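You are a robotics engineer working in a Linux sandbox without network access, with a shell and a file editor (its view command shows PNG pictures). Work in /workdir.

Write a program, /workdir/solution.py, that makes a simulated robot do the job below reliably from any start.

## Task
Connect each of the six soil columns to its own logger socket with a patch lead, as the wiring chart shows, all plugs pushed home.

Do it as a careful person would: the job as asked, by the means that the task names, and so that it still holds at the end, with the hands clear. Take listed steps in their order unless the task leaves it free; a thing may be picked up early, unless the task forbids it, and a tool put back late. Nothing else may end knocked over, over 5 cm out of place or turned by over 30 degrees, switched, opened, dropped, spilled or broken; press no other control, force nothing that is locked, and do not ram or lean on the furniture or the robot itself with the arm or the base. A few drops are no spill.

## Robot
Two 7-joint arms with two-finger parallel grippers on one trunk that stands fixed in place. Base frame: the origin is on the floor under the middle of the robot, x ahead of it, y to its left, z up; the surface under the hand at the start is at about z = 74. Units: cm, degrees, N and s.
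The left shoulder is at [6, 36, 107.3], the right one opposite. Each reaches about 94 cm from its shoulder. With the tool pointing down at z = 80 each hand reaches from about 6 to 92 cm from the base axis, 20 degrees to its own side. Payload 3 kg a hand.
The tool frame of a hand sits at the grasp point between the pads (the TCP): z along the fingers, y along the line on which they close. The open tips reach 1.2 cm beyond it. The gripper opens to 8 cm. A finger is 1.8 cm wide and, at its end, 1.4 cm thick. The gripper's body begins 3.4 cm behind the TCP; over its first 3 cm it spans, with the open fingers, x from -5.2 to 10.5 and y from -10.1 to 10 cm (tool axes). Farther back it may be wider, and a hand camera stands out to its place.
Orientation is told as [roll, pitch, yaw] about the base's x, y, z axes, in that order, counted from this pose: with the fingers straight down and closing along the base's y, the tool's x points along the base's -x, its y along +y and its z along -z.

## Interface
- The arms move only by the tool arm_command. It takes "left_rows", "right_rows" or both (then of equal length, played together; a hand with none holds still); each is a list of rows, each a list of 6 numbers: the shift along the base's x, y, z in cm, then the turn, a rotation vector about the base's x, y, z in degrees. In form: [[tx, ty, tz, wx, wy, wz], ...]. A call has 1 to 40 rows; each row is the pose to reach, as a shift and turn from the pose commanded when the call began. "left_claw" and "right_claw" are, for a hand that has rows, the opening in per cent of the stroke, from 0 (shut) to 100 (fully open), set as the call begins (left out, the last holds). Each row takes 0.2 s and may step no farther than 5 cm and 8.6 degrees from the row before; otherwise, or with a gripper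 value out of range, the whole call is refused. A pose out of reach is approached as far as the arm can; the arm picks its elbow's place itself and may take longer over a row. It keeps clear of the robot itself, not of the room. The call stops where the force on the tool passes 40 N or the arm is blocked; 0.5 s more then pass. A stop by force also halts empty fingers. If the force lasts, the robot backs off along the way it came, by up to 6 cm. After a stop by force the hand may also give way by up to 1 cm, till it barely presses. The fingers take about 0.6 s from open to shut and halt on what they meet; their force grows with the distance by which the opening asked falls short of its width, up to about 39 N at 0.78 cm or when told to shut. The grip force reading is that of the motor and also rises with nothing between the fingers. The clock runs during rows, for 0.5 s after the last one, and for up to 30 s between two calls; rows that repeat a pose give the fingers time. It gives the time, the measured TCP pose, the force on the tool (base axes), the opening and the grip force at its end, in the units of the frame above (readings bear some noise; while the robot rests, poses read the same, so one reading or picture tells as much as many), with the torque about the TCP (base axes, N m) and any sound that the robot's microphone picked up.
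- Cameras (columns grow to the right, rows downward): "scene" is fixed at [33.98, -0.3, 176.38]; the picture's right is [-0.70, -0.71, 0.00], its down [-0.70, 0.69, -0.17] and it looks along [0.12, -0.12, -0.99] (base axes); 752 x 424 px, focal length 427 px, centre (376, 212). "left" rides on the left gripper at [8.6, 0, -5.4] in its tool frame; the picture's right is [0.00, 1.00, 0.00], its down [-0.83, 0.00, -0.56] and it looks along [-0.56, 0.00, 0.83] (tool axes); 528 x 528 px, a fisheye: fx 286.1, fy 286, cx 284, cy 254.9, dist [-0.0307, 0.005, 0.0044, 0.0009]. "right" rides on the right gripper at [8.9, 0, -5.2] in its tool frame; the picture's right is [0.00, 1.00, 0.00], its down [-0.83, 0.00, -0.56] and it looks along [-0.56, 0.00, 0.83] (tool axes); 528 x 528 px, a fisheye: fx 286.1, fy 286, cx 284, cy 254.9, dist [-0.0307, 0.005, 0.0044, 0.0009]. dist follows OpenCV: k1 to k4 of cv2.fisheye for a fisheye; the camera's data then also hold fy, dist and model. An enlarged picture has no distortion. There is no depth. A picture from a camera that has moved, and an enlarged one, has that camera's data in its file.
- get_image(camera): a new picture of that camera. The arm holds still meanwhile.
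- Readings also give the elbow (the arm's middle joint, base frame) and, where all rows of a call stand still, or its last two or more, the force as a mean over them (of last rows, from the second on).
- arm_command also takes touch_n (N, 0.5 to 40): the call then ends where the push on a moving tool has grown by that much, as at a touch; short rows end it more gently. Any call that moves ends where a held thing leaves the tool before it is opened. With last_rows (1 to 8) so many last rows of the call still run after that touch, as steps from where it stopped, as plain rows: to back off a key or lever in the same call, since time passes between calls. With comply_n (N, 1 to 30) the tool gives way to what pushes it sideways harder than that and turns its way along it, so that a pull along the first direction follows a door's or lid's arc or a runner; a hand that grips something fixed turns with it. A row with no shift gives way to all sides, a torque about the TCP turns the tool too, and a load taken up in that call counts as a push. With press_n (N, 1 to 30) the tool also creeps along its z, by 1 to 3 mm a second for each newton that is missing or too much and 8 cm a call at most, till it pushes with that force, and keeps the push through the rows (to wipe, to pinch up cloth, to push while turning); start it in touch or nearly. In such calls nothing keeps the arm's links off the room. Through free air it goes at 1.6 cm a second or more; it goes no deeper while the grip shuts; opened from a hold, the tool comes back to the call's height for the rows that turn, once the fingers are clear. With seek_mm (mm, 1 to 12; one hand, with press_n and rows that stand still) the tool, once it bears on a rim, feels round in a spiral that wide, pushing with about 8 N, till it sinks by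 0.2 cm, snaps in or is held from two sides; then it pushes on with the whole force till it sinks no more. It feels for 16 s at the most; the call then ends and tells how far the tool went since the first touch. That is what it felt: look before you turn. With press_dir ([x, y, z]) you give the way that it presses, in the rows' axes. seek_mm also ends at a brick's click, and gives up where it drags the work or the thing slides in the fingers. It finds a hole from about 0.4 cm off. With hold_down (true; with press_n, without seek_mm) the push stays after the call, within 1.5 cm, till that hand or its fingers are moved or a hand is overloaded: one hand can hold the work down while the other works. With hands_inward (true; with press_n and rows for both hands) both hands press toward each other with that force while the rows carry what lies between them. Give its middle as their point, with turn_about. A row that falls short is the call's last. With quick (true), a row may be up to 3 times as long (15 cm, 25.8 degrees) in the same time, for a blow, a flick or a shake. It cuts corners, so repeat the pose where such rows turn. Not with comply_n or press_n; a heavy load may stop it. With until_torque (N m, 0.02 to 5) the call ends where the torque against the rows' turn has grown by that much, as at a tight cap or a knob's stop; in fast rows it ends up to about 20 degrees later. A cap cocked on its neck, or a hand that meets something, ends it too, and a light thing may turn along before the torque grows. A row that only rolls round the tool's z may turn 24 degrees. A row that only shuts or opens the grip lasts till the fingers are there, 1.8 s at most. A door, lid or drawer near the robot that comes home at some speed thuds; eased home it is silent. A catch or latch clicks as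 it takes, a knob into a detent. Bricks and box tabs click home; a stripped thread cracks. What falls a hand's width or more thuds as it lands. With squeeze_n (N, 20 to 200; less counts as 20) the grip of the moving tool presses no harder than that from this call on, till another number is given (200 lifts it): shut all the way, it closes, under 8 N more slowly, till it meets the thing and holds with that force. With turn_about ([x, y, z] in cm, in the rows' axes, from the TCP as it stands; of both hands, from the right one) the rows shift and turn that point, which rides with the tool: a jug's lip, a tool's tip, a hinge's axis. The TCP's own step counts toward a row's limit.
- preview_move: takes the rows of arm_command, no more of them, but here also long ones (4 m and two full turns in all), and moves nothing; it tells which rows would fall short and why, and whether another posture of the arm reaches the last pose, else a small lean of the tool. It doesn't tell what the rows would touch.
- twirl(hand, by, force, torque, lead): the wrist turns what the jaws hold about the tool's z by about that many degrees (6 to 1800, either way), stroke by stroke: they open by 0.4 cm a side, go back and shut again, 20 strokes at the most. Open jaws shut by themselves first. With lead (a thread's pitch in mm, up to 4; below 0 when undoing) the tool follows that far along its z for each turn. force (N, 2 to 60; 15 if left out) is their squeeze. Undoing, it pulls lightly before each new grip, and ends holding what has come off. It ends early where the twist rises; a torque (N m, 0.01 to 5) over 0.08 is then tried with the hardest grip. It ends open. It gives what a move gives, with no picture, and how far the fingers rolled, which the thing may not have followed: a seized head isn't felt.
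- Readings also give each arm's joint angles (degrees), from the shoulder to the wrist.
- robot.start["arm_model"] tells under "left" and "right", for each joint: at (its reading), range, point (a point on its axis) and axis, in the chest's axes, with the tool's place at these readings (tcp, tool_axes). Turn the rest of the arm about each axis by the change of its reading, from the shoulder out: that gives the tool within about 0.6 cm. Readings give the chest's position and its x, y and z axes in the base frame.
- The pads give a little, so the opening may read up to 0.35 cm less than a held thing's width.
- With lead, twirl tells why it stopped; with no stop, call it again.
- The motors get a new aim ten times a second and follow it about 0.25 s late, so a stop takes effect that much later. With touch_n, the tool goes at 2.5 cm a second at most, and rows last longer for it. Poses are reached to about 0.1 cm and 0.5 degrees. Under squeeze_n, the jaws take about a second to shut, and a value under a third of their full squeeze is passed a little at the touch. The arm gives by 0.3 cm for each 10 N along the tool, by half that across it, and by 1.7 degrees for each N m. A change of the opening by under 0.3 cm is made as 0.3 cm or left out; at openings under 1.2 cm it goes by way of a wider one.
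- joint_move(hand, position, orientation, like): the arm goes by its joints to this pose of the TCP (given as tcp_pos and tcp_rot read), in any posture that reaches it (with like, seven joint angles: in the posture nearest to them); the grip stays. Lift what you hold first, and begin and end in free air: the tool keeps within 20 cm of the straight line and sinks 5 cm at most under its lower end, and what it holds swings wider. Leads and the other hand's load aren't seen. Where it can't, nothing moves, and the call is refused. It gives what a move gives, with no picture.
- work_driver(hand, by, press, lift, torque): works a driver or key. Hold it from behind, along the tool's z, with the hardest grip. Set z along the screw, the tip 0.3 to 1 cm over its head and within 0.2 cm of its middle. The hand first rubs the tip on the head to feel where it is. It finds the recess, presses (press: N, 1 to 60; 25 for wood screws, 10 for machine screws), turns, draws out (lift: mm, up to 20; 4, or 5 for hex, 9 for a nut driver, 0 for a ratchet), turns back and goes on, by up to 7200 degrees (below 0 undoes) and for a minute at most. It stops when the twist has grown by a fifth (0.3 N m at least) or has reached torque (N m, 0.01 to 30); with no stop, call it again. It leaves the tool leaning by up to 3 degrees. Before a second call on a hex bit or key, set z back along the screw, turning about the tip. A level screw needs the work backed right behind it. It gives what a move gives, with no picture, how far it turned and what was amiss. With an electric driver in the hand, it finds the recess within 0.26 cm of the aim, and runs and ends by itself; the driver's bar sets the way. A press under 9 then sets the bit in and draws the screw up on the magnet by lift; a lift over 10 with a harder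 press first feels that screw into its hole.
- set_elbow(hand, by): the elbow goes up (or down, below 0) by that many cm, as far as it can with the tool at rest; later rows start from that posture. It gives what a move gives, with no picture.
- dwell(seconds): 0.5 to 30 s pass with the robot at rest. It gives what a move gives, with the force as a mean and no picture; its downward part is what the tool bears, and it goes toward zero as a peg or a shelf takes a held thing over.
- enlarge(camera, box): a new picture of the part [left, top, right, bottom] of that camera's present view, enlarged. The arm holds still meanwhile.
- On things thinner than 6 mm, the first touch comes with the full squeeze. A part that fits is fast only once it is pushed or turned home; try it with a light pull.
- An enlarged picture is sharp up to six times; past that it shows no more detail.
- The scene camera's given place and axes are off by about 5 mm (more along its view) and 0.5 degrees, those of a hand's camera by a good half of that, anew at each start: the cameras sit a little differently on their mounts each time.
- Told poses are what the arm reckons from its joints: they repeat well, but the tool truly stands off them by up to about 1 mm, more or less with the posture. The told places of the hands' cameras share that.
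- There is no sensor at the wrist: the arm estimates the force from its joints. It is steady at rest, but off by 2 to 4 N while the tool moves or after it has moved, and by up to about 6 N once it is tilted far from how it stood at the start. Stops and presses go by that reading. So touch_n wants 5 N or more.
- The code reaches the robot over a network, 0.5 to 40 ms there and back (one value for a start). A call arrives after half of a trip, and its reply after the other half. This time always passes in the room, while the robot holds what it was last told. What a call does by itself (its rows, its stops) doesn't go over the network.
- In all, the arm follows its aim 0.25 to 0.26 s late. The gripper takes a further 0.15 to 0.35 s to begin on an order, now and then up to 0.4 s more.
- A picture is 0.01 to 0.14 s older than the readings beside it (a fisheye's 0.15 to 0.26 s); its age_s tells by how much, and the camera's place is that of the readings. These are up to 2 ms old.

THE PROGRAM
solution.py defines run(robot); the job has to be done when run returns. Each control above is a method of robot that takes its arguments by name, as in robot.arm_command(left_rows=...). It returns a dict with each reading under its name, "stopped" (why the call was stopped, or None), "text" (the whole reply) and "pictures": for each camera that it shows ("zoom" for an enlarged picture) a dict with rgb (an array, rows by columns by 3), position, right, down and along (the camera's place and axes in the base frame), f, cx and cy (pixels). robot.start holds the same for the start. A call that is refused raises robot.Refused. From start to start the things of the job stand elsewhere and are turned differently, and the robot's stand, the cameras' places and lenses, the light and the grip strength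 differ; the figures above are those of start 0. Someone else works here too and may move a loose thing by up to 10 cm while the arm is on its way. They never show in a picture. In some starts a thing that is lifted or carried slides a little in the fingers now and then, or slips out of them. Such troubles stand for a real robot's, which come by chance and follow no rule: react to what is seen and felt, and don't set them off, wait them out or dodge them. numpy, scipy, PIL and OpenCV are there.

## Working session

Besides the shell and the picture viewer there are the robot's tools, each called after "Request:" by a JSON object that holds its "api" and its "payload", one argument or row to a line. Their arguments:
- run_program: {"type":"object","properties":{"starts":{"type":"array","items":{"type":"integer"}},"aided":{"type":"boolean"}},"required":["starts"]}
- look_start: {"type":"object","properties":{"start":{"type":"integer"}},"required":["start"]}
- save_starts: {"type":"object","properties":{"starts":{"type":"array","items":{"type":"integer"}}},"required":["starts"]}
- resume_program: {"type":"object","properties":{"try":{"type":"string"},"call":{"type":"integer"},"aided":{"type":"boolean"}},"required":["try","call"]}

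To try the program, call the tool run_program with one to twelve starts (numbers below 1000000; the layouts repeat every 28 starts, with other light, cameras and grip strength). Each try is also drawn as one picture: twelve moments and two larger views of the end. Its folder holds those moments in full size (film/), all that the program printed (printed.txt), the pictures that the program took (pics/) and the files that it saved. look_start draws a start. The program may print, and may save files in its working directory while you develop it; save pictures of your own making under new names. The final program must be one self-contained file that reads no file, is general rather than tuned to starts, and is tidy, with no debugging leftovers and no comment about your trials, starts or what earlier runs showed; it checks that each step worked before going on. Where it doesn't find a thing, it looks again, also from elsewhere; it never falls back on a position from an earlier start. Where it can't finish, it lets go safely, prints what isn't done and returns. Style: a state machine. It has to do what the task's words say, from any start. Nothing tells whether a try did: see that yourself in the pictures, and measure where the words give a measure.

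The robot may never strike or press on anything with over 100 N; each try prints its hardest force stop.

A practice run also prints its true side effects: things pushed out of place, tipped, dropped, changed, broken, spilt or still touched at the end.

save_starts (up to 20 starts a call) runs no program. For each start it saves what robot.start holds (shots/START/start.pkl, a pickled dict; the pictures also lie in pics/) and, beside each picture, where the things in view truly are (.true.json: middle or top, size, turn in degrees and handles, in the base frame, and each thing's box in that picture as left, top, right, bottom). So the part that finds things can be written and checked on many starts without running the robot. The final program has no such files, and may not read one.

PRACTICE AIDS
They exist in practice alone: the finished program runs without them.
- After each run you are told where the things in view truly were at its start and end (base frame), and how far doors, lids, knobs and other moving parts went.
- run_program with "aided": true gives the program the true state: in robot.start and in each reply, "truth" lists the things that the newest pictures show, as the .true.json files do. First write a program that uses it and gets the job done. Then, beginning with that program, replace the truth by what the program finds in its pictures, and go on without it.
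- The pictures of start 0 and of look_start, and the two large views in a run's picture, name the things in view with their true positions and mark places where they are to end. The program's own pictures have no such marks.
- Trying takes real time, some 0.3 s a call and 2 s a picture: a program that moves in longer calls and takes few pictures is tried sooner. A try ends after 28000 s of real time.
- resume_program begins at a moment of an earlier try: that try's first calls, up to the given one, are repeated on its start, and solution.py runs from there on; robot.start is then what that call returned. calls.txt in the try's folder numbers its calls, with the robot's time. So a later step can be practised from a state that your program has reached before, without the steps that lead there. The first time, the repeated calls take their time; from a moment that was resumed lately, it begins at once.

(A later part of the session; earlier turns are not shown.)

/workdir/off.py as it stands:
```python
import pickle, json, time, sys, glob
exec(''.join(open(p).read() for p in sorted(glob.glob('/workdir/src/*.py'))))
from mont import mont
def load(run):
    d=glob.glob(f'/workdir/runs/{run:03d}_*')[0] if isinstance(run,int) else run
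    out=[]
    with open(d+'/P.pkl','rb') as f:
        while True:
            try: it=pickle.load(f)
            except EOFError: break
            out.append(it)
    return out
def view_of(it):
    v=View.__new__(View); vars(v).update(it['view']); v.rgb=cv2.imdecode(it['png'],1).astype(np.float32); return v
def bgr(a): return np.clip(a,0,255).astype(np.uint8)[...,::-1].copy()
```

```bash
cd /workdir && sed -n 1010,1526p solution.py
```

```text
        if any(hand.heard_pop for hand in self.hands):
            self.inspect(self.plugged)
        for index in self.to_reseat():
            self.colour, self.socket = self.plugged[index], index
            return self.reseat
        if self.setbacks >= self.MAX_SETBACKS_PER_TURN:
            self.wiring[self.colour] = self.wiring.pop(self.colour)
            self.lost_turns[self.colour] += 1
            self.start_afresh()
        for colour in self.to_connect():
            self.colour, self.socket = colour, self.open_sockets(colour)[0]
            return self.survey
        return self.check_all

    def survey(self):
        """Find the lead's loose plugs and decide whether one can be taken where it lies."""
        wanted, last, sightings = len(self.open_sockets(self.colour)), self.last_seen[self.colour], []
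        for v in last + np.copysign(1.0, last) * np.array([0.0, 12.0, -15.0, -35.0]):
            bench = self.overview(np.clip(v, -32.0, 32.0))
            plugs = self.loose_plugs(bench)[:wanted]
            sightings.append((bench, plugs))
            if len(plugs) == wanted and plugs[-1].score > 0.55 - 0.07 * len(sightings):
                break
        self.bench, self.loose = max(sightings, key=lambda sighting: total_score(sighting[1]))
        if self.loose:
            self.last_seen[self.colour] = np.mean([self.rig.flat(plug.xyz).imag for plug in self.loose])
        else:
            self.inspect({self.socket: self.colour})
            if self.socket in self.plugged:
                return self.choose_lead
        self.loose.sort(key=lambda plug: -self.rig.flat(plug.xyz).real)
        seated = [self.rig.seated_plug(index) for index in self.tethers()]
        self.strands = self.bench.others(self.colour) | self.bench.course(self.colour, seated, 0.7 * LEAD_LENGTH, 3)
        free = [plug for plug in self.loose
                if self.has_room(grip_pose(plug), 0.5) and not is_covered(self.bench, self.strands, plug)
                and self.hand_for(grip_pose(plug), self.home_pose(self.socket))]
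        misses = sum(self.misses.values())
        self.plug = free[misses % len(free)] if free and misses < 2 else None
        return self.pick if self.plug and (self.hauls or not self.is_hemmed_in()) else self.haul

    def pick(self):
        plug = self.plug
        hand = self.use(self.hand_for(grip_pose(plug), self.home_pose(self.socket)))
        self.misses[hand] += 1
        for _ in range(3):
            above = Pose(plug.xyz + 8.0 * UP - GRIP_BACK * heading(plug.yaw), plug.yaw, GRIP_TILT)
            self.approach(hand.unwound(above), OPEN_GAP, "plug")
            bench = self.close_map(plug.xyz, 5.0)
            found = [other for other in self.loose_plugs(bench, pitches=PLUG_PITCHES)
                     if np.linalg.norm(other.xyz - plug.xyz) < 2.5]
            if not found or found[0].score < 0.45:
                raise Setback(f"the {self.colour} plug is no longer where it was seen")
            turned, plug = abs(wrap(found[0].yaw - plug.yaw)), found[0]
            if turned < 20.0:
                break
        aside = best_aside(bench, plug)
        grip = grip_pose(plug, 0.48 if bench.area(bench.coloured & finger_room(bench, plug, aside)) > 0.1 else 0.15)
        self.grasp(Pose(grip.xyz + aside * heading(plug.yaw + 90.0), hand.yaw + wrap(plug.yaw - hand.yaw), grip.tilt),
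                   "plug", ANY_PLUG_GAPS if lies_alone(bench, plug) else FLAT_PLUG_GAPS)
        self.draw_out(plug.yaw, GRIP_BACK)
        hand.hover(4.5)
        if snagged_finger(hand, held=self.colour):
            raise Setback(f"another lead has come up with the {self.colour} plug")
        return self.carry

    def carry(self):
        hand, rig, goal = self.hand, self.rig, SOCKET_V[self.socket]
        u, v, _ = rig.local(hand.xyz)
        hand.go(Pose(rig.point(min(u, -12.0), v, 11.0), hand.yaw, GRIP_TILT),
                rig.pose(-11.0, goal, 11.0, tilt=GRIP_TILT),
                rig.pose(-7.5, goal, 9.5, tilt=GRIP_TILT), touch_n=GUARD_N)
        return self.insert

    def insert(self):
        """See how the plug sits in the fingers, level it, and feel its pin into the hole."""
        hand, rig, hole = self.hand, self.rig, self.rig.socket(self.socket)
        offset = GRIP_BACK * rig.inward - (tip_drop(GRIP_TILT) + 0.25 - BODY_HALF_WIDTH) * UP
        tilt = GRIP_TILT
        for _ in range(4):
            hand.go(Pose(hole - 5.0 * rig.inward - offset, rig.yaw, tilt), step=2.0, touch_n=GUARD_N)
            view = hand.look_closely(hand.xyz + offset, 55)
            (along, rise, pitch), match = fit_plug(view, hand.white, self.colour, hand.xyz + offset, hand.yaw)
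            if match < 0.25 or hand.gap < 0.9:
                raise Setback(f"the {self.colour} plug does not sit in the fingers")
            offset = offset + along * rig.inward + rise * UP
            droop = ENTRY_PITCH - pitch
            correction = np.clip(tilt + droop, 16.0, 34.0) - tilt if abs(droop) > 1.5 else 0.0
            if abs(pitch + correction) > 7.0:
                raise Setback(f"the {self.colour} plug has turned in the fingers")
            tilt, pitch = tilt + correction, pitch + correction
            offset = Rotation.from_rotvec(-correction * rig.leftward, degrees=True).apply(offset)
            if abs(correction) > 4.0:
                continue
            to_tip = offset + (BODY_HALF_LENGTH + PIN_LENGTH) * direction(rig.yaw, pitch)
            hand.go(Pose(hole - 0.7 * rig.inward - to_tip, rig.yaw, tilt), step=1.0, touch_n=GUARD_N)
            self.snapped.discard(self.socket)
            self.push([[0.0] * 6] * 5, press_n=SEEK_N, press_dir=rig.inward.tolist(), seek_mm=6)
            if self.socket in self.snapped or rig.local(hand.xyz + to_tip)[0] > 0.5:
                return self.push_home
        raise Setback(f"the {self.colour} plug does not go in")

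    def push_home(self):
        """Push a little harder each time, until the plug has snapped in and sinks no more; then ease off."""
        hand, inward = self.hand, self.rig.inward
        aim, depth = hand.xyz, PUSH_DEPTH
        for _ in range(6):
            was_in, before, goal = self.socket in self.snapped, hand.xyz, hand.xyz + depth * inward
            self.push([[*(share * (goal - aim)).tolist(), 0.0, 0.0, 0.0] for share in np.linspace(0.125, 1.0, 8)])
            aim = hand.xyz if hand.stopped else goal
            bears = hand.stopped or hand.force @ inward < -SEATED_N
            self.seated = was_in and bears and (hand.xyz - before) @ inward < 0.05
            if self.seated or hand.stopped:
                break
            depth += PUSH_GAIN * (self.socket not in self.snapped)
        hand.command([[*(hand.xyz + 0.08 * inward - aim).tolist(), 0.0, 0.0, 0.0]] * 3)
        return self.release

    def release(self):
        self.plugged[self.socket] = self.colour
        self.let_go()
        self.inspect({self.socket: self.colour}, known_home=self.seated and not self.hand.heard_pop)
        if self.socket not in self.plugged:
            raise Setback(f"the {self.colour} plug did not stay in its socket")
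        if not self.seated and not self.reseats[self.socket]:
            self.proud.setdefault(self.socket, 0.1)
        self.start_afresh()
        return self.choose_lead

    def reseat(self):
        """Take hold again of a plug that stands short of home."""
        self.reseats[self.socket] += 1
        if self.proud[self.socket] > 0.3:
            self.snapped.discard(self.socket)
        grip = self.home_pose(self.socket, self.proud[self.socket])
        hand = self.use(self.hand_for(grip) or self.hand)
        hand.retire(self.rig.pose(-12.0, SOCKET_V[self.socket], 22.0))
        self.approach(grip._replace(xyz=grip.xyz + 6.0 * UP), OPEN_GAP, "seated plug")
        self.grasp(grip, "seated plug", ANY_PLUG_GAPS)
        return self.push_home

    def haul(self):
        """Take the lead by its cable and lay an awkward plug, or both, down where the hand can get at it.

        If its bend cannot be had, a plug that is free is better taken where it lies.
        """
        self.hauls += 1
        choice = self.choose_cable_grip()
        by_bend = choice and choice.by_bend
        if self.plug and not by_bend:
            return self.pick
        self.setbacks += 0.5
        if not by_bend and len(self.loose) == 2 and lie_side_by_side(*self.loose) and self.hauls % 2:
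            return self.gather
        if not choice:
            raise Setback(f"there is no place to take the {self.colour} cable")
        if self.loose:
            self.last_seen[self.colour] = self.rig.flat(self.bench.middle(self.colour)).imag
        hand, grip, gap, spot, trailing, _ = choice
        self.bad_spots.append(spot.xyz)
        self.use(hand)
        landing, start, end = self.choose_laying(grip, spot, trailing)
        place = self.locate_cable(grip, gap, spot)
        self.grasp(grip._replace(xyz=np.r_[place[:2], max(BENCH_Z + 0.03, place[2] - 0.75) + tip_drop(grip.tilt)]),
                   "cable", (0.1, 0.6))
        pushed_bend = self.rig.flat(spot.xyz - LEG_LENGTH * heading(spot.yaw))
        if spot.length < 10.0 and (self.tethers() or pushed_bend.real > BENCH_EDGE_U):
            self.draw_out(spot.yaw, spot.length)
        u, v, _ = self.rig.local(hand.xyz)
        heights = [8.0] if self.tethers() else [8.0, start.xyz[2] - BENCH_Z]
        lifted = [grip._replace(xyz=self.rig.point(min(u, -12.0), v, w)) for w in heights]
        hand.go(hand.shifted(4.0 * UP), *lifted, start, touch_n=GUARD_N)
        self.last_seen[self.colour] = self.rig.flat(landing).imag
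        self.bad_spots.append(landing)
        self.misses.clear()
        hand.move(end, touch_n=GUARD_N)
        self.slacken()
        self.let_go()
        return self.choose_lead

    def gather(self):
        """Take two plugs that lie side by side in one grip and draw their lead in, off the bench's edge."""
        first, second = self.loose
        grip = grip_pose(Plug((first.xyz + second.xyz) / 2.0, first.yaw))
        hand = self.use(self.hand_for(grip) or self.hand)
        grip, gap = hand.unwound(grip), OPEN_GAP + 0.3 + np.linalg.norm(first.xyz - second.xyz)
        self.approach(grip._replace(xyz=grip.xyz + 8.0 * UP), gap, "plugs")
        self.grasp(grip, "plugs", (0.95, 3.0))
        aside = np.copysign(12.0, heading(first.yaw) @ self.rig.leftward)
        v = self.last_seen[self.colour] = np.clip(self.rig.flat(grip.xyz).imag + aside, -30.0, 30.0)
        hand.go(hand.shifted(3.0 * UP), grip._replace(xyz=self.rig.point(-14.0, v, 7.0)), touch_n=GUARD_N)
        self.let_go()
        return self.choose_lead

    # Checking and ending

    def check_all(self):
        self.inspect(self.plugged)
        return self.choose_lead if self.to_connect() or self.to_reseat() else None

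    def recover(self):
        self.setbacks += 1
        self.slacken()
        self.let_go()
        return self.choose_lead

    def finish(self):
        for step in ([self.let_go] if self.wiring else []) + [hand.park for hand in self.hands]:
            try:
                step()
            except (Setback, self.robot.Refused) as trouble:
                print(f"Setback: {trouble}")
        home = self.plugged.keys() - self.proud.keys()
        undone = [index - 5 for index in COLUMN_SOCKETS if not {index, self.chart.get(index)} <= home]
        print(f"Not connected: columns {undone} from the left." if undone else "All six columns are connected.")

    # Helpers

    def start_afresh(self):
        self.setbacks, self.hauls, self.bad_spots = 0, 0, []
        self.misses.clear()

    def open_sockets(self, colour):
        return [index for index in self.wiring[colour] if index not in self.plugged]

    def to_connect(self):
        return [colour for colour in self.wiring
                if self.open_sockets(colour) and self.lost_turns[colour] < self.MAX_TURNS]

    def to_reseat(self):
        return [index for index in self.proud if self.reseats[index] < self.MAX_RESEATS]

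    def tethers(self):
        """The sockets that hold the present lead."""
        return [index for index, colour in self.plugged.items() if colour == self.colour]

    def hugs_rig(self, plugs):
        return any(self.rig.flat(plug.xyz).real > -12.0 and not self.has_room(grip_pose(plug), 0.5) for plug in plugs)

    def is_hemmed_in(self):
        """Whether the present lead is all loose and lies too close to the rig for the hand, or so far under
        a connected lead that a carried plug would wind it round that one."""
        if self.tethers() or not self.loose:
            return False
        bench, crossings = self.bench, self.bench.crossings(self.colour, self.loose)
        patches = [bench.patch(plug.xyz, plug.yaw, (-2.4, 2.2), 0.4) for plug in self.loose]
        on_plugs = self.strands & np.any(patches, axis=0)
        return self.hugs_rig(self.loose) or any(
            np.count_nonzero(crossings[colour][:, 0] > -18.5) > 2 or bench.area(on_plugs & bench.leads[colour]) > 0.15
            for colour in self.plugged.values())

    def home_pose(self, index, short=0.0):
        """The hand's pose that holds a plug in this socket, that far short of home."""
        return grip_pose(self.rig.seated_plug(index, short))

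    def has_room(self, pose, margin, gap=3.0):
        return hand_clearance(self.rig, pose, self.plugged, gap) > margin

    def hand_for(self, *poses, bias=6.0):
        """The hand that gets to all these poses most easily, with a bias to the working one; or None."""
        able = [hand for hand in self.hands if hand.strain(*poses) < OUT_OF_REACH]
        return min(able, default=None,
                   key=lambda hand: hand.strain(*poses) + 15.0 * self.misses[hand] - bias * (hand is self.hand))

    def use(self, hand):
        """Make this the working hand, with the other one out of the way."""
        for other in self.hands:
            if other is not hand:
                other.park()
        self.hand = hand
        return hand

    def view_from(self, hand, pose):
        self.use(hand).travel(pose)
        return hand.look()

    def overview(self, v, hand=None):
        pose = self.rig.pose(-14.0, v, 26.0, tilt=-15.0)
        hand = self.use(hand or self.hand_for(pose, bias=20.0) or self.hand)
        hand.retire(pose)
        view = hand.look()
        hand.white = bench_colour(view, self.rig)
        return BenchMap(view, self.rig, hand.white, (-33.0, 0.3), (max(v - 36.0, -52.0), min(v + 36.0, 52.0)), 0.1)

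    def close_map(self, point, reach):
        u, v, _ = self.rig.local(point)
        view = self.hand.look_closely(point, 22.0 * reach)
        return BenchMap(view, self.rig, self.hand.white, (u - reach, min(u + reach, 1.0)), (v - reach, v + reach), 0.05)

    def loose_plugs(self, bench, **options):
        seated = [bench.cell_of(self.rig.seated_plug(index).xyz) for index in self.tethers()]
        return [plug for plug in bench.plugs(self.colour, **options)
                if all(np.linalg.norm(bench.cell_of(plug.xyz) - cell) * bench.cell > 2.0 for cell in seated)]

    def approach(self, pose, gap, part):
        if not (self.has_room(pose, 0.15) and self.hand.travel(pose, gap)):
            raise Setback(f"the {self.hand.name} hand cannot get to the {self.colour} {part}")

    def grasp(self, grip, part, widths):
        hand = self.hand
        if self.socket not in self.plugged and not self.has_room(grip, 0.15):
            raise Setback(f"there is no room for the hand at the {self.colour} {part}")
        hand.go(grip._replace(xyz=grip.xyz + 3.0 * UP), touch_n=GUARD_N)
        if hand.move(grip._replace(xyz=grip.xyz + 0.4 * UP), step=0.5, touch_n=7.0):
            hand.move(grip, step=0.1, touch_n=7.0)
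        if hand.xyz[2] > grip.xyz[2] + 0.35:
            raise Setback("the fingers met something on the way down")
        hand.set_gap(0.0)
        if not widths[0] < hand.gap < widths[1]:
            raise Setback(f"the fingers closed to {hand.gap} cm, not on the {self.colour} {part} alone")

    def push(self, rows, **options):
        """Push the held plug into its socket and listen for its snap."""
        if heard(self.hand.command(rows, **options), "snap"):
            self.snapped.add(self.socket)

    def draw_out(self, yaw, length):
        """Pull a plug that is held that far behind its middle back from under any cable that crosses it."""
        hand, bench, length = self.hand, self.bench, length + BODY_HALF_LENGTH + PIN_LENGTH
        ahead = bench.patch(np.r_[hand.xyz[:2], BENCH_Z + BODY_HALF_WIDTH], yaw, (0.5, length), 0.5)
        back = hand.shifted(0.7 * UP - min(length, 9.0) * heading(yaw))
        if bench.area(ahead & self.strands) > 0.1 and self.has_room(back, 0.3):
            hand.go(back, touch_n=GUARD_N)

    def slacken(self):
        """Give way to whatever has stopped the working hand, keeping in front of the rig."""
        hand = self.hand
        pull = hand.force * [1.0, 1.0, 0.0]
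        u, v, w = self.rig.local(hand.xyz + 7.0 * pull / max(np.linalg.norm(pull), 4.0))
        if hand.stopped and w > 4.0:
            hand.move(Pose(self.rig.point(np.clip(u, -26.0, -13.0), v, w), hand.yaw, hand.tilt), touch_n=GUARD_N)

    def let_go(self):
        """Lay down whatever the working hand carries and lift the fingers free. They open as wide as
        there is room for, or a springy cable would stay on the ledge over a pad."""
        hand = self.hand
        if hand.shut and self.rig.local(hand.xyz)[2] > 3.5 and self.socket not in self.plugged:
            self.come_down(13.0)
        elif self.rig.local(hand.xyz)[2] < 3.0:
            hand.hover(RELEASE_HEIGHT)
        for _ in range(4):
            if hand.shut or hand.xyz[2] < BENCH_Z + 10.0:
                gaps = [gap for gap in (FULL_GAP, 5.5, 3.5) if self.has_room(hand.pose, 0.1, gap)]
                hand.set_gap(max(gaps, default=OPEN_GAP))
                hand.hover(11.0)
            outward = snagged_finger(hand) * hand.axes[:, 1]
            if not outward.any():
                return
            self.come_down(14.0 + 6.0 * max(outward @ self.rig.inward, 0.0))
            hand.set_gap(FULL_GAP)
            hand.move(hand.shifted(6.0 * outward), touch_n=GUARD_N)
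        raise Setback(f"a cable hangs on the {hand.name} hand")

    def come_down(self, distance):
        """Lower the working hand to just over the bench, at least that far in front of the rig."""
        hand = self.hand
        u, v, w = self.rig.local(hand.xyz)
        hand.move(Pose(self.rig.point(np.clip(u, -26.0, -distance), np.clip(v, -38.0, 38.0), w), hand.yaw, hand.tilt),
                  touch_n=GUARD_N)
        hand.hover(RELEASE_HEIGHT)

    def inspect(self, expected, known_home=False):
        """Look at these sockets from above and note whether the expected plugs are in them and home.

        A plug that has just snapped in and borne on its seat is home; where it shows is the mark for later looks.
        """
        for index in sorted(expected, key=lambda index: (self.inspector(index) is not self.hand, SOCKET_V[index])):
            colour, hand = expected[index], self.use(self.inspector(index))
            reading = self.shortfall(index, colour)
            self.plugged.pop(index, None)
            self.proud.pop(index, None)
            if reading is None:
                continue
            self.plugged[index] = colour
            if known_home and abs(reading) < 0.8:
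                self.home_marks[index] = hand, reading
            usual = np.median([mark for seen_by, mark in self.home_marks.values() if seen_by is hand] or [0.0])
            short = reading - max(usual, self.home_marks.get(index, (hand, usual))[1])
            if short > 0.2:
                self.proud[index] = short
        if expected is self.plugged:
            for hand in self.hands:
                hand.heard_pop = False

    def inspector(self, index):
        if index in self.home_marks:
            return self.home_marks[index][0]
        return self.hand_for(self.rig.pose(-5.0, SOCKET_V[index], 18.0), bias=40.0) or self.hand

    def shortfall(self, index, colour):
        """How far the plug in this socket shows short of home, or None if no such plug shows there."""
        hand, middle, v = self.hand, self.rig.seated_plug(index).xyz, SOCKET_V[index]
        for u, aside in ((-5.0, 0.0), (-4.0, 4.0), (-4.0, -4.0)):
            hand.travel(self.rig.pose(u, v + aside, 18.0))
            view = hand.look_closely(middle, 60)
            bench = BenchMap(view, self.rig, hand.white, (-6.0, 1.0), (v - 2.5, v + 2.5), 0.05, SOCKET_W)
            for plug in bench.plugs(colour):
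                along, across, _ = (middle - plug.xyz) @ self.rig.axes
                if abs(across) < 0.5 and abs(wrap(plug.yaw - self.rig.yaw)) < 15.0 and -0.5 < along < 1.8:
                    return along
        return None

    def cable_traces(self):
        """The present lead's cable, as spots counted from a loose plug; the trace to prefer comes first."""
        bench = self.bench
        traces = [bench.trace(self.colour, plug) for plug in self.loose]
        for index in self.tethers():
            spots = bench.trace(self.colour, self.rig.seated_plug(index))
            traces.append([Spot(spot.xyz, spot.yaw + 180.0, LEAD_LENGTH - spot.length) for spot in spots[::-1]])
        if not self.loose:
            traces += [bench.trace(self.colour, plug) for plug in self.loose_plugs(bench, least_score=0.0)[:2]]
        return filter(None, traces)

    def choose_cable_grip(self):
        """Where and how to take the cable: at the very tip of its bend, which moves the whole lead and keeps
        its plugs apart, or else close behind one plug. None if there is no such place."""
        bench, hemmed_in, best_cost, best = self.bench, self.is_hemmed_in(), np.inf, None
        for rank, spots in enumerate(self.cable_traces()):
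            for spot, clutter in zip(spots, bench.clutter(self.colour, spots)):
                if not 4.2 < spot.length < 30.0 or self.rig.flat(spot.xyz).real < BENCH_EDGE_U + 1.0:
                    continue
                by_bend = spot.length > 20.0 and len(self.loose) == 2
                toll = 15.0 * sum(np.linalg.norm((spot.xyz - bad)[:2]) < 2.0 for bad in self.bad_spots)
                toll += 12.0 * any(spot is last for last in spots[-2:] + spots[:2])
                for skew in (0.0, -20.0, 20.0, -35.0, 35.0):
                    yaw = spot.yaw + skew
                    if by_bend:
                        trailing = bearing(sum(plug.xyz - spot.xyz for plug in self.loose))
                        cost = (0.15 * abs(abs(wrap(yaw - trailing)) - 95.0) + 0.3 * abs(spot.length - LEAD_LENGTH / 2)
                                + 5.0 * (self.hauls - 1))
                    else:
                        trailing, cost = yaw, spot.length + 5.0 * rank + 10.0 * hemmed_in
                    in_way = bench.area((np.abs(clutter @ heading(yaw)) < FINGER_HALF_WIDTH + 0.2) & (
                        np.abs(clutter @ heading(yaw + 90.0)) < cable_gap(skew) / 2 + FINGER_THICKNESS + 0.2))
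                    cost += toll + 0.15 * abs(skew) + min(200.0 * in_way, 30.0) + 20.0 * in_way
                    for tilt, flip, hand in product((0.0, 10.0, 18.0), (0.0, 180.0), self.hands):
                        if cost + 0.2 * tilt >= best_cost:
                            break
                        pose = hand.unwound(cable_pose(spot, yaw + flip, tilt))
                        total = cost + 0.2 * tilt + 0.3 * (hand.strain(pose) - 50.0) + 0.02 * abs(hand.twist(pose))
                        if total < best_cost and hand.strain(pose) < OUT_OF_REACH and self.has_room(pose, 0.5):
                            best_cost, best = total, CableGrip(hand, pose, cable_gap(skew), spot, trailing, by_bend)
        return best

    def choose_laying(self, grip, spot, trailing):
        """A place on bare bench for the trailing plug, well off the rig, from which the lead's bend neither hangs
        over the edge nor strains at its socket; and the poses between which the hand descends to lay it there."""
        bench, rig, hand, tethers = self.bench, self.rig, self.hand, self.tethers()
        length, whole = min(spot.length, LEG_LENGTH + 2.0), spot.length > 20.0 and not tethers
        u, v, yaw = (axis.ravel() for axis in np.meshgrid(
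            np.arange(-26.0, -10.0, 1.25), np.arange(-38.0, 38.1, 2.0), np.arange(-120.0, 120.1, 15.0)))
        place, way, turn = u + 1j * v, np.exp(1j * np.radians(yaw)), wrap(rig.yaw + yaw - trailing)
        held, bend = place - length * way, place - LEG_LENGTH * way
        socket, others = 1j * SOCKET_V[(tethers or [self.socket])[0]], bench.others(self.colour)
        elbow_room = 7.0 + 10.0 * np.sin(np.radians(np.minimum(np.abs(yaw) + 15.0, 90.0)))

        def crowding(places):
            return (0.9 * np.maximum(places.real + elbow_room, 0.0) + 0.5 * np.maximum(-24.0 - places.real, 0.0)
                    - 0.6 * np.minimum(bench.clearance(others, places), 3.0)
                    - 0.8 * np.minimum(bench.clearance(bench.bodies & (others | (not whole)), places), 7.0))

        cost = np.max([crowding(place + 1j * aside * way) for aside in ((-3.0, 3.0) if whole else (0.0,))], axis=0)
        if whole:
            cost -= 0.2 * np.minimum(bench.clearance(others, place + RUN_UP / 2 * way), 5.0)
        cost += (0.6 if tethers else 0.3) * np.maximum(np.abs(bend - socket) - 23.0, 0.0)
        cost += 0.15 * np.maximum(15.0 - np.abs(bend - socket), 0.0)
        cost += 0.6 * np.abs(bend.real - np.clip(bend.real, -29.0, -7.0))
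        cost += 0.6 * np.abs(bend.imag - np.clip(bend.imag, -46.0, 42.0))
        cost += 0.0 if whole else 0.12 * np.abs(bend - rig.flat(spot.xyz - (LEG_LENGTH - length) * heading(trailing)))
        cost += 0.03 * np.abs(held - rig.flat(spot.xyz)) + 0.008 * np.abs(turn)
        cost += 2.0 * sum(np.abs(place - rig.flat(bad)) < 3.0 for bad in self.bad_spots)
        slack = LEAD_LENGTH - length - 4.0 if tethers else np.inf
        headroom = SOCKET_W + np.sqrt(np.maximum(slack ** 2 - np.abs(place - socket) ** 2, 12.0))
        height = np.minimum(length + 4.0, headroom)
        cost += 0.3 * np.maximum(length + 3.0 - height, 0.0)
        cost += np.maximum(np.maximum(np.abs(place - socket), np.abs(held - socket)) - slack, 0.0)
        off_bench = (held.real < BENCH_EDGE_U + 1.0) | (np.abs(held.imag + 1.5) > 46.5)
        cost[off_bench | (np.abs(hand.twist(grip) + turn) > 160.0)] = np.inf
        home, best = self.home_pose(self.socket), (np.inf,)
        for k in np.argsort(cost):
            if cost[k] >= best[0]:
                break
            landing, back = rig.point(u[k], v[k], BODY_HALF_WIDTH), place[k] + whole * RUN_UP * way[k]
            start = Pose(rig.point(back.real, back.imag, height[k]), grip.yaw + turn[k], grip.tilt)
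            end = start._replace(xyz=rig.point(held[k].real, held[k].imag, RELEASE_HEIGHT + tip_drop(grip.tilt)))
            pick = grip_pose(Plug(landing, rig.yaw + yaw[k]))
            strain = hand.strain(start, end) + min(other.strain(pick, home) for other in self.hands)
            if cost[k] + 0.1 * (strain - 100.0) < best[0] and strain < OUT_OF_REACH and self.has_room(end, 2.0):
                best = cost[k] + 0.1 * (strain - 100.0), landing, start, end
        if len(best) == 1:
            raise Setback(f"there is no place to lay the {self.colour} plug")
        return best[1:]

    def locate_cable(self, grip, gap, spot):
        """Where a spot of the cable truly is, from two close views: it may stand well off the bench."""
        across, above = heading(spot.yaw + 90.0), grip._replace(xyz=grip.xyz + 8.0 * UP)
        beside = max((above._replace(xyz=above.xyz + aside * across) for aside in (-4.5, 4.5)),
                     key=lambda pose: (self.has_room(pose, 1.5), -self.rig.flat(pose.xyz).real))
        if not self.has_room(beside, 0.5):
            beside = beside._replace(xyz=beside.xyz + 6.0 * UP)
        heights, offsets = np.meshgrid(np.arange(0.2, 6.1, 0.15), np.arange(-1.2, 1.21, 0.05))
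        places = self.bench.in_line(spot.xyz, BENCH_Z + heights.reshape(-1, 1)) + offsets.reshape(-1, 1) * across
        stretches = places[:, None] + np.linspace(-0.7, 0.7, 8)[:, None] * heading(spot.yaw)
        support = np.ones(len(places))
        for pose in (beside, above):
            self.approach(pose, gap, "cable")
            bench = self.close_map(spot.xyz, 7.0)
            cable = cv2.GaussianBlur(bench.leads[self.colour].astype(np.float32), (0, 0), 0.15 / bench.cell)
            support *= sample(cable, bench.cell_of(stretches)).mean(axis=1)
        best = np.argmax(np.sqrt(support) - 0.04 * heights.ravel() - 0.1 * np.abs(offsets.ravel()))
        if support[best] < 0.12:
            raise Setback(f"the {self.colour} cable is no longer where it was seen")
        return places[best]


def run(robot):
    Job(robot).run()
```

```bash
cd /workdir && ls runs/032_start153 runs/032_start153/pics | head -30; ls runs/032_start153/pics | wc -l; head -5 runs/032_start153/calls.txt | cut -c1-300; cat sh2.py; cat dev.py; cat x2.py; cat st.py
```

```text
runs/032_start153:
calls.txt
film
film.png
pics
printed.txt
solution.py

runs/032_start153/pics:
000_left.json
000_left.png
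000_right.json
000_right.png
000_scene.json
000_scene.png
002_zoom.json
002_zoom.png
004_zoom.json
004_zoom.png
005_left.json
005_left.png
006_right.json
006_right.png
010_right.json
010_right.png
014_left.json
014_left.png
018_left.json
018_left.png
022_left.json
400
1 1.1 s arm_command
2 1.2 s enlarge
3 2.5 s arm_command
4 2.5 s enlarge
5 2.6 s get_image
from off import *
# sh2.py cols scale RUN:n,n,n RUN:n ... (upper part of the overviews)
ims=[];names=[]
for a in sys.argv[3:]:
    r,ns=a.split(':'); P={p['n']:p for p in load('runs/'+r)}
    for n in map(int,ns.split(',')):
        n=max(k for k in P if k<=n); im=bgr(view_of(P[n]).rgb)
        ims.append(cv2.resize(im[20:440] if im.shape[0]==528 else im,(528,420))); names.append(f'{r[-2:]}:{n}')
mont(ims,int(sys.argv[1]),'v/a.png',float(sys.argv[2]),names)


# ---- development harness ----
import pickle as _pickle, inspect as _inspect, time as _time
_LOG = open('log.txt', 'w')
_PICS = []
def log(*a):
    _print(*a, file=_LOG, flush=True)
_print = print
def _stack(skip=('new', 'approach', 'push', 'travel', 'command', 'move', 'go', 'look', 'look_closely', '_command', '_look', '<module>', '<listcomp>', '_stack')):
    names = []
    f = _inspect.currentframe()
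    while f is not None and f.f_code.co_name != 'run':
        if f.f_code.co_name not in skip: names.append(f.f_code.co_name)
        f = f.f_back
    return '<'.join(names[:3])
_old_command, _old_look = Hand.command, Hand.look
_N = [0]
def _command(self, rows, gap=None, **options):
    shown = dict(options)
    o = _old_command(self, rows, gap, **options)
    _N[0] += 1
    extra = [l[:160] for l in o['text'].split('\n') if l and not l.startswith(('left_', 'right_', 'chest', 't:', 'left j', 'right j', 'stops so', 'stopped'))]
    log(f"#{_N[0]} t{o['t']:.0f} {self.name[0]} {_stack()} n{len(rows)}", shown or '', '' if gap is None else f'gap>{gap:.1f}', '->', np.round(self.xyz, 2), f'y{self.yaw:.1f} t{self.tilt:.1f} F', self.force, 'gap', self.gap, (o['stopped'] or '')[:70], extra or '', 'SNAP' * heard(o, 'snap'), 'POP' * heard(o, 'pop'))
    return o
def _look(self, box=None):
    v = _old_look(self, box)
    _N[0] += 1
    d = {k: x for k, x in vars(v).items() if k != 'rgb'}
    ok, png = cv2.imencode('.png', v.rgb.astype(np.uint8))
    item = dict(view=d, png=png, tag=_stack(), n=_N[0], hand=self.name, xyz=self.xyz, axes=self.axes, yaw=self.yaw, tilt=self.tilt, gap=self.gap, mount=self.mount_error.copy(), note=dict(NOTE))
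    with open('P.pkl', 'ab') as f: _pickle.dump(item, f)
    log(f"#{_N[0]} pic {self.name[0]} {_stack()}")
    return v
NOTE = {}
_old_straighten = Hand.straighten
def _straighten(self, pose):
    before = np.round(self.joints).astype(int).tolist()
    _N[0] += 1
    _old_straighten(self, pose)
    log(f"#{_N[0]} straighten {self.name[0]}", before, '->', np.round(self.joints).astype(int).tolist())
Hand.straighten = _straighten
Hand.command, Hand.look = _command, _look

def _fmt(x):
    if isinstance(x, np.ndarray): return str(np.round(x, 2).tolist())
    if isinstance(x, (float, np.floating)): return f'{x:.2f}'
    if isinstance(x, (tuple, list)): return '(' + ', '.join(map(_fmt, x)) + ')'
    return getattr(x, '__name__', None) or getattr(x, 'name', None) or str(x)
def _trace(owner, name, state=False):
    old = owner[name] if isinstance(owner, dict) else getattr(owner, name)
    def new(*a, **k):
        if state:
            j = a[0]
            log(f'== {name} {j.colour} socket {j.socket} plug', _fmt(j.plug and (j.rig.local(j.plug.xyz), j.plug.yaw, j.plug.score)))
            NOTE.update(colour=j.colour, socket=j.socket, plugged=dict(j.plugged), rig=j.rig and (j.rig.origin, j.rig.yaw), white={h.name: h.white for h in j.hands})
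            _COUNT[name] += 1
        try:
            r = old(*a, **k)
        except Setback as e:
            if state: log('!! SETBACK', e)
            raise
        if not state: log(f'   {name}', _fmt(r))
        return r
    new.__name__ = name
    if isinstance(owner, dict): owner[name] = new
    else: setattr(owner, name, new)
_COUNT = Counter()
for _n in 'calibrate find_rig measure_rig read_chart plan_wiring survey pick carry insert push_home release reseat haul gather check_all recover'.split(): _trace(Job, _n, True)
for _n in 'shortfall loose_plugs choose_cable_grip choose_laying locate_cable is_hemmed_in order_leads'.split(): _trace(Job, _n)
for _n in 'fit_plug measure_mount match_soils is_covered snagged_finger'.split(): _trace(globals(), _n)
def print(*a):
    log('PRINT', *a)
    if not str(a[0]).startswith('Setback'): _print(*a, {k: _COUNT[k] for k in ('pick', 'haul', 'gather', 'push_home', 'reseat', 'recover')})
_old_choose = Job.choose_lead
def _choose(self):
    if _COUNT['recover'] >= 12 or _COUNT['haul'] >= 20:
        log('DEV ABORT')
        return None
    return _old_choose(self)
Job.choose_lead = _choose
# x2.py RUN N : solution.py that resumes the job at survey picture N for the present lead only
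from off import *
import subprocess
P=load('runs/'+sys.argv[1]); p={q['n']:q for q in P}[int(sys.argv[2])]; nt=p['note']
mount={q['hand']:q['mount'].tolist() for q in P if q['n']<=p['n']}
subprocess.run(['python3','build.py','dev.py'])
c=nt['colour']; col=[i for i,x in nt['plugged'].items() if x==c]+[nt['socket']]
open('solution.py','a').write(f'''
def run(robot):
    pics = robot.start["pictures"]
    job = Job(robot)
    job.rig = Rig({list(map(float,nt['rig'][0]))}, {float(nt['rig'][1])})
    white, mount = { {k:x.tolist() for k,x in nt['white'].items()} }, {mount}
    for hand in job.hands:
        pic = robot.get_image(camera=hand.name)
        robot.start["pictures"][hand.name] = pic["pictures"][hand.name]
        hand.white, hand.mount_error = np.array(white[hand.name]), np.array(mount[hand.name])
    job.hand = job.hands[{int(p['hand']=='right')}]
    job.plugged = {nt['plugged']}
    job.wiring = {{{c!r}: {tuple(col)}}}
    job.last_seen = {{{c!r}: {float(Rig(*nt['rig']).local(p['xyz'])[1])}}}
    job.calibrate = job.choose_lead
    job.check_all = lambda: None
    job.run()
''')
import sys,re
# compact story of a run
for d in sys.argv[1:]:
    print('#####',d)
    out=[]; lastpic=''; cov=''; n=''
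    for l in open(f'runs/{d}/log.txt'):
        m=re.match(r'#(\d+) pic . (\w+)',l)
        if m and m.group(2)=='overview': lastpic=m.group(1)
        m=re.match(r'#(\d+)',l)
        if m: n=m.group(1)
        if 'loose_plugs' in l:
            q=[float(x) for x in re.findall(r'-?\d+\.?\d*',l)]
            seen=' '.join(f'[{q[k]:.0f},{q[k+1]:.0f},{q[k+3]:.0f}°]' for k in range(0,min(len(q),12),6))
        if 'is_covered' in l: cov+='C' if 'True' in l else 'f'
        if l.startswith('== survey'): cov=''
        m=re.match(r'== (pick|haul|reseat) (\w+) socket (\d+) plug (.*)',l)
        if m:
            p=re.findall(r'-?[\d.]+',m.group(4))
            ps=f'({float(p[0]):.0f},{float(p[1]):.0f},{float(p[3]):.0f}°,{p[4][1:]})' if p else 'None'
            out.append(f"\n@{lastpic} {m.group(1)} {m.group(2)[:2]}{m.group(3)} {ps if m.group(1)=='pick' else seen} {cov}")
        m=re.match(r'\s+choose_cable_grip \((\w).*, ([\d.]+)\), \S+, \w+\)$',l)
        if m: out.append(f' {m.group(1)} L{float(m.group(2)):.0f}')
        if l.startswith('!! SETBACK'): out.append(f' !!{n} '+l[11:].strip()[:60])
        m=re.match(r'\s+locate_cable .*, ([\d.]+)\]',l)
        if m: out.append(f' h{float(m.group(1))-74:.1f}')
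        if re.match(r'\s+snagged_finger -?1',l): out.append(f' SNAG{n}')
        if l.startswith('== gather'): out.append(' GATHER')
        if 'thud' in l: out.append(f' THUD{n}')
        if 'POP' in l: out.append(f' POP{n}')
        if 'passed its limit' in l: out.append(f' FORCE{n}')
        if l.startswith('== release'): out.append(' ok')
    print(''.join(out))
```

```bash
cd /workdir && awk 'NR>=270 && NR<=460' runs/032_start153/calls.txt | cut -c1-170
```

```text
270 749.7 s arm_command
271 752.2 s arm_command
272 757.0 s arm_command
273 757.0 s get_image
274 759.9 s arm_command
275 760.0 s get_image
276 765.0 s arm_command
277 769.7 s arm_command
278 769.7 s enlarge
279 772.7 s arm_command
280 774.8 s arm_command
281 776.7 s arm_command
282 778.8 s arm_command
283 781.3 s arm_command
284 781.3 s get_image
285 801.7 s arm_command
286 804.3 s arm_command
287 804.3 s enlarge
288 806.0 s arm_command
289 810.9 s arm_command
290 813.0 s arm_command
291 814.1 s arm_command
292 816.1 s arm_command
293 819.7 s arm_command
294 819.7 s get_image
295 821.2 s arm_command
296 821.2 s enlarge
297 824.9 s arm_command
298 825.0 s get_image
299 829.9 s arm_command
300 834.6 s arm_command
301 834.6 s enlarge
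302 838.0 s arm_command
303 840.1 s arm_command
304 842.1 s arm_command
305 844.2 s arm_command
306 846.7 s arm_command
307 846.7 s get_image
308 857.6 s arm_command
309 860.2 s arm_command
310 860.2 s enlarge
311 861.9 s arm_command
312 866.4 s arm_command
313 868.5 s arm_command
314 869.6 s arm_command
315 871.7 s arm_command
316 875.3 s arm_command
317 875.3 s get_image
318 876.8 s arm_command
319 876.9 s enlarge
320 879.6 s arm_command
321 882.5 s joint_move
322 882.6 s get_image
323 884.9 s arm_command
324 885.0 s get_image
325 887.9 s arm_command
326 892.4 s arm_command
327 892.4 s enlarge
328 894.5 s arm_command
329 899.0 s arm_command
330 899.0 s enlarge
331 902.0 s arm_command
332 904.1 s arm_command
333 906.1 s arm_command
334 908.2 s arm_command
335 937.2 s arm_command
336 955.6 s arm_command
337 958.3 s arm_command
338 963.1 s arm_command
339 963.1 s get_image
340 966.0 s arm_command
341 966.1 s get_image
342 968.2 s arm_command
343 968.2 s get_image
344 971.1 s arm_command
345 971.1 s get_image
346 975.9 s arm_command
347 978.6 s arm_command
348 978.6 s get_image
349 981.5 s arm_command
350 984.6 s arm_command
351 984.6 s enlarge
352 986.4 s arm_command
353 986.4 s enlarge
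354 988.4 s arm_command
355 988.4 s enlarge
356 988.5 s get_image
357 991.5 s arm_command
358 991.5 s get_image
359 993.8 s arm_command
360 993.8 s get_image
361 996.7 s arm_command
362 996.8 s get_image
363 1001.5 s arm_command
364 1004.2 s arm_command
365 1004.2 s get_image
366 1007.1 s arm_command
367 1010.2 s arm_command
368 1010.2 s enlarge
369 1012.0 s arm_command
370 1012.0 s enlarge
371 1013.8 s arm_command
372 1013.8 s enlarge
373 1013.9 s get_image
374 1016.8 s arm_command
375 1016.8 s get_image
376 1018.9 s arm_command
377 1019.0 s get_image
378 1021.9 s arm_command
379 1021.9 s get_image
380 1026.6 s arm_command
381 1029.3 s arm_command
382 1029.3 s get_image
383 1032.2 s arm_command
384 1035.3 s arm_command
385 1035.3 s enlarge
386 1037.1 s arm_command
387 1037.1 s enlarge
388 1039.1 s arm_command
389 1039.1 s enlarge
390 1039.2 s get_image
391 1042.2 s arm_command
392 1042.2 s get_image
393 1044.3 s arm_command
394 1044.3 s get_image
395 1047.3 s arm_command
396 1047.3 s get_image
397 1052.0 s arm_command
398 1054.7 s arm_command
399 1054.8 s get_image
400 1057.6 s arm_command
401 1060.8 s arm_command
402 1060.8 s enlarge
403 1062.5 s arm_command
404 1062.6 s enlarge
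405 1064.5 s arm_command
406 1064.6 s enlarge
407 1064.7 s get_image
408 1067.6 s arm_command
409 1067.6 s get_image
410 1069.7 s arm_command
411 1069.8 s get_image
412 1072.7 s arm_command
413 1072.7 s get_image
414 1077.4 s arm_command
415 1080.1 s arm_command
416 1080.2 s get_image
417 1083.0 s arm_command
418 1086.2 s arm_command
419 1086.2 s enlarge
420 1088.0 s arm_command
421 1088.0 s enlarge
422 1089.9 s arm_command
423 1090.0 s enlarge
424 1090.0 s get_image
425 1093.0 s arm_command
426 1093.0 s get_image
427 1095.3 s arm_command
428 1095.3 s get_image
429 1098.3 s arm_command
430 1098.3 s get_image
431 1103.0 s arm_command
432 1105.7 s arm_command
433 1105.8 s get_image
434 1108.6 s arm_command
435 1111.8 s arm_command
436 1111.8 s enlarge
437 1113.5 s arm_command
438 1113.6 s enlarge
439 1115.3 s arm_command
440 1115.4 s enlarge
441 1115.4 s get_image
442 1118.4 s arm_command
443 1118.4 s get_image
444 1120.7 s arm_command
445 1120.8 s get_image
446 1123.6 s arm_command
447 1123.7 s get_image
448 1128.4 s arm_command
449 1130.6 s joint_move
450 1133.3 s arm_command
451 1133.4 s get_image
452 1136.2 s arm_command
453 1139.4 s arm_command
454 1139.4 s enlarge
455 1141.2 s arm_command
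456 1141.2 s enlarge
457 1143.1 s arm_command
458 1143.2 s enlarge
459 1143.2 s get_image
460 1146.2 s arm_command
```

```bash
cd /workdir && cat > sh3.py <<'E'
# sh3.py cols scale RUN n n n : montage of a plain run's pictures
import sys,glob,cv2,numpy as np
cols,scale,run=int(sys.argv[1]),float(sys.argv[2]),sys.argv[3]
ims=[]
for n in sys.argv[4:]:
    f=sorted(glob.glob(f'runs/{run}/pics/{int(n):03d}_*.png'))[0]
    im=cv2.resize(cv2.imread(f),(int(528*scale),)*2); cv2.putText(im,f.split('/')[-1],(4,16),0,0.55,(0,255,255),1); ims.append(im)
while len(ims)%cols: ims.append(ims[0]*0)
cv2.imwrite('v/a.png',np.vstack([np.hstack(ims[i:i+cols]) for i in range(0,len(ims),cols)]))
E
ls runs/032_start153/pics | grep png | awk -F_ '$1>225 && $1<346' | tr '\n' ' '; python3 sh3.py 3 1 032_start153 275 298 322 324 339 341; ls runs/032_start153/film
```

```text
226_zoom.png 233_left.png 237_zoom.png 244_left.png 246_zoom.png 248_left.png 254_zoom.png 260_right.png 264_zoom.png 271_right.png 273_zoom.png 276_right.png 280_zoom.png 286_right.png 289_zoom.png 297_right.png 299_zoom.png 302_right.png 305_zoom.png 308_zoom.png 319_right.png 321_right.png 324_zoom.png 330_right.png 334_zoom.png 341_right.png 343_zoom.png 345_right.png 00_0s.png
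01_40s.png
02_80s.png
03_131s.png
04_193s.png
05_304s.png
06_378s.png
07_529s.png
08_750s.png
09_956s.png
10_1118s.png
11_1304s.pngTraceback (most recent call last):
  File "/workdir/sh3.py", line 6, in <module>
    f=sorted(glob.glob(f'runs/{run}/pics/{int(n):03d}_*.png'))[0]
      ~~~~~~~~~~~~~~~~~~~~~~~~~~~~~~~~~~~~~~~~~~~~~~~~~~~~~~~~^^^
IndexError: list index out of range
```

View /workdir/v/a.png

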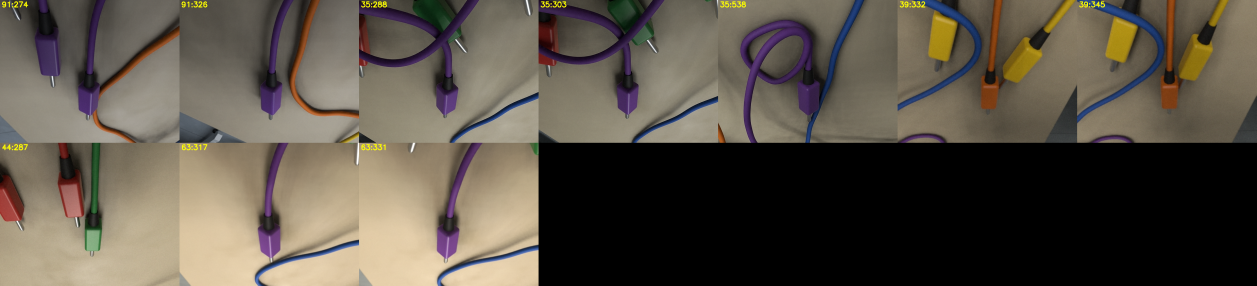

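```bash
cd /workdir && ls runs/032_start153/pics | grep png | awk -F_ '$1>280 && $1<400' | tr '\n' ' '; python3 sh3.py 3 1 032_start153 297 302 319 321 341 345
```

```text
286_right.png 289_zoom.png 297_right.png 299_zoom.png 302_right.png 305_zoom.png 308_zoom.png 319_right.png 321_right.png 324_zoom.png 330_right.png 334_zoom.png 341_right.png 343_zoom.png 345_right.png 348_zoom.png 355_right.png 358_zoom.png 365_right.png 367_zoom.png 370_right.png 372_right.png 376_zoom.png 379_zoom.png 389_right.png 391_right.png 393_right.png 395_right.png 398_left.png 
```

View /workdir/v/a.png

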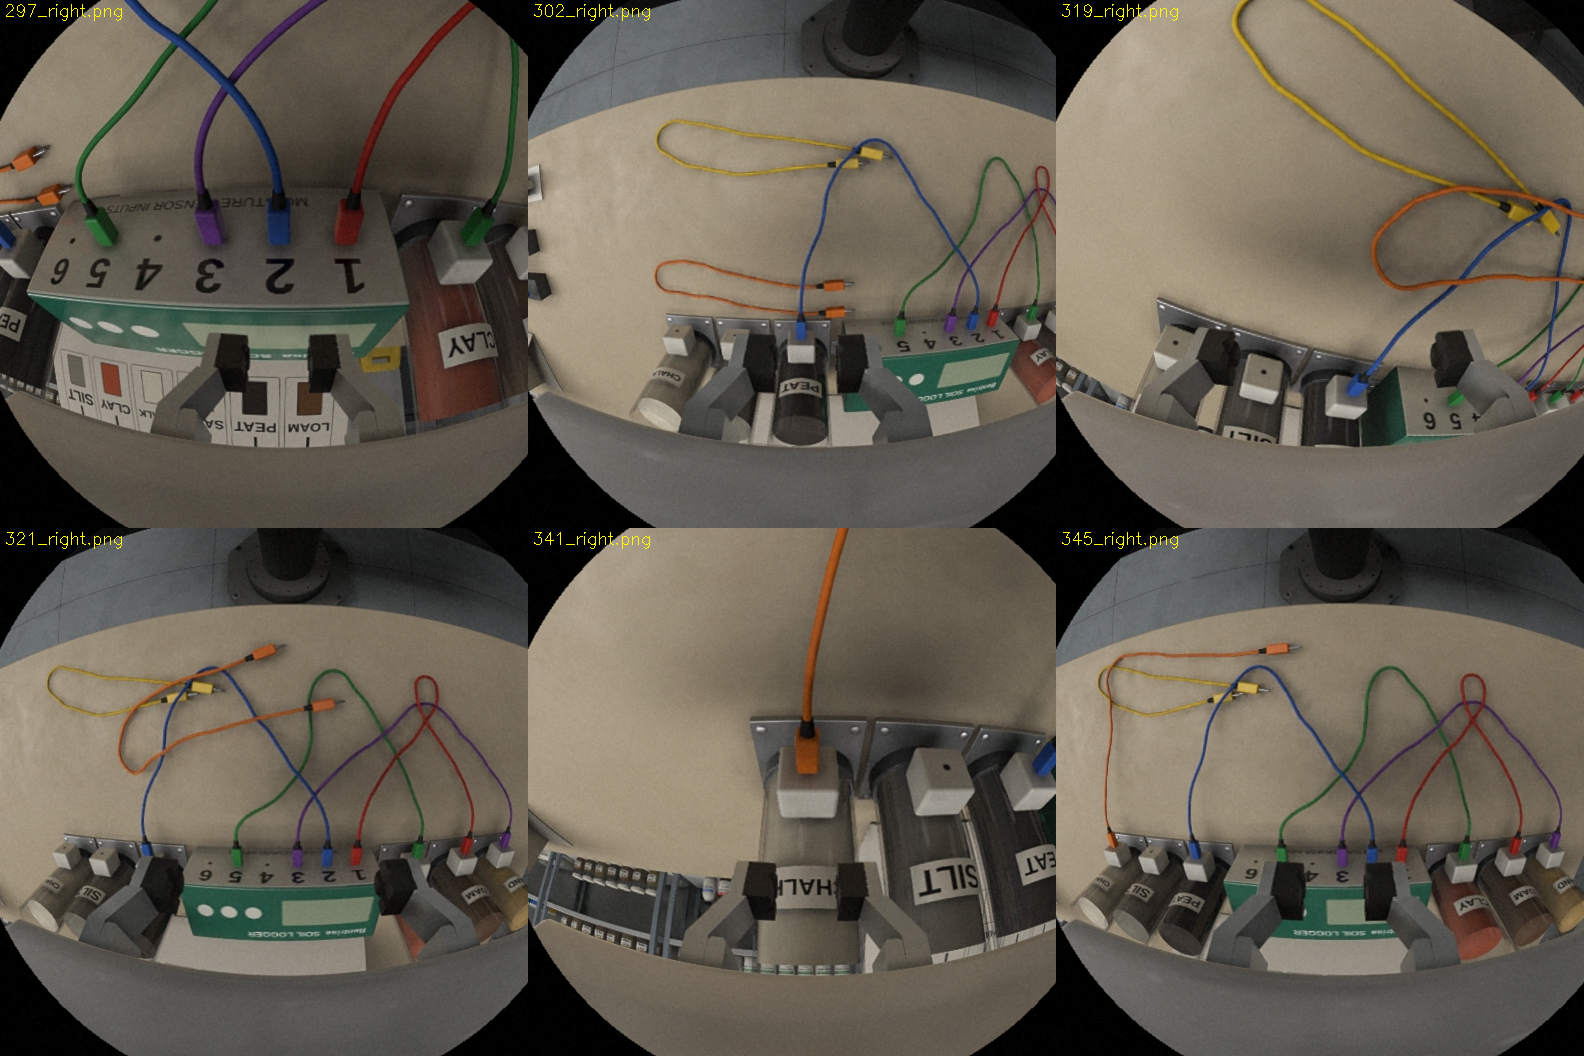

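```bash
cd /workdir && python3 sh3.py 3 1 032_start153 370 372 376 379 389 391 && grep -n "" runs/032_start153/printed.txt | head; cat runs/032_start153/pics/{372,389}_right.json
```

```text
1:Setback: the fingers met something on the way down
2:Setback: there is no place to take the yellow cable
3:Setback: there is no place to take the yellow cable
4:Setback: there is no place to take the yellow cable
5:Setback: there is no place to take the yellow cable
6:Setback: there is no place to take the yellow cable
7:Setback: there is no place to take the yellow cable
8:Setback: there is no place to take the yellow cable
9:Setback: there is no place to take the yellow cable
10:Setback: there is no place to take the yellow cable
{"position": [46.06, -30.9, 107.33], "right": [0.0051, 1.0, 0.0007], "down": [0.9442, -0.0051, 0.3294], "along": [0.3294, -0.001, -0.9442], "f": 286.1, "cx": 284.0, "cy": 254.9, "fy": 286.0, "dist": [-0.0307, 0.005, 0.0044, 0.0009], "model": "fisheye", "age_s": 0.198}{"position": [43.19, -31.54, 91.49], "right": [-0.2883, 0.9575, -0.0032], "down": [0.7895, 0.2395, 0.5652], "along": [0.5419, 0.1603, -0.825], "f": 286.1, "cx": 284.0, "cy": 254.9, "fy": 286.0, "dist": [-0.0307, 0.005, 0.0044, 0.0009], "model": "fisheye", "age_s": 0.174}
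```

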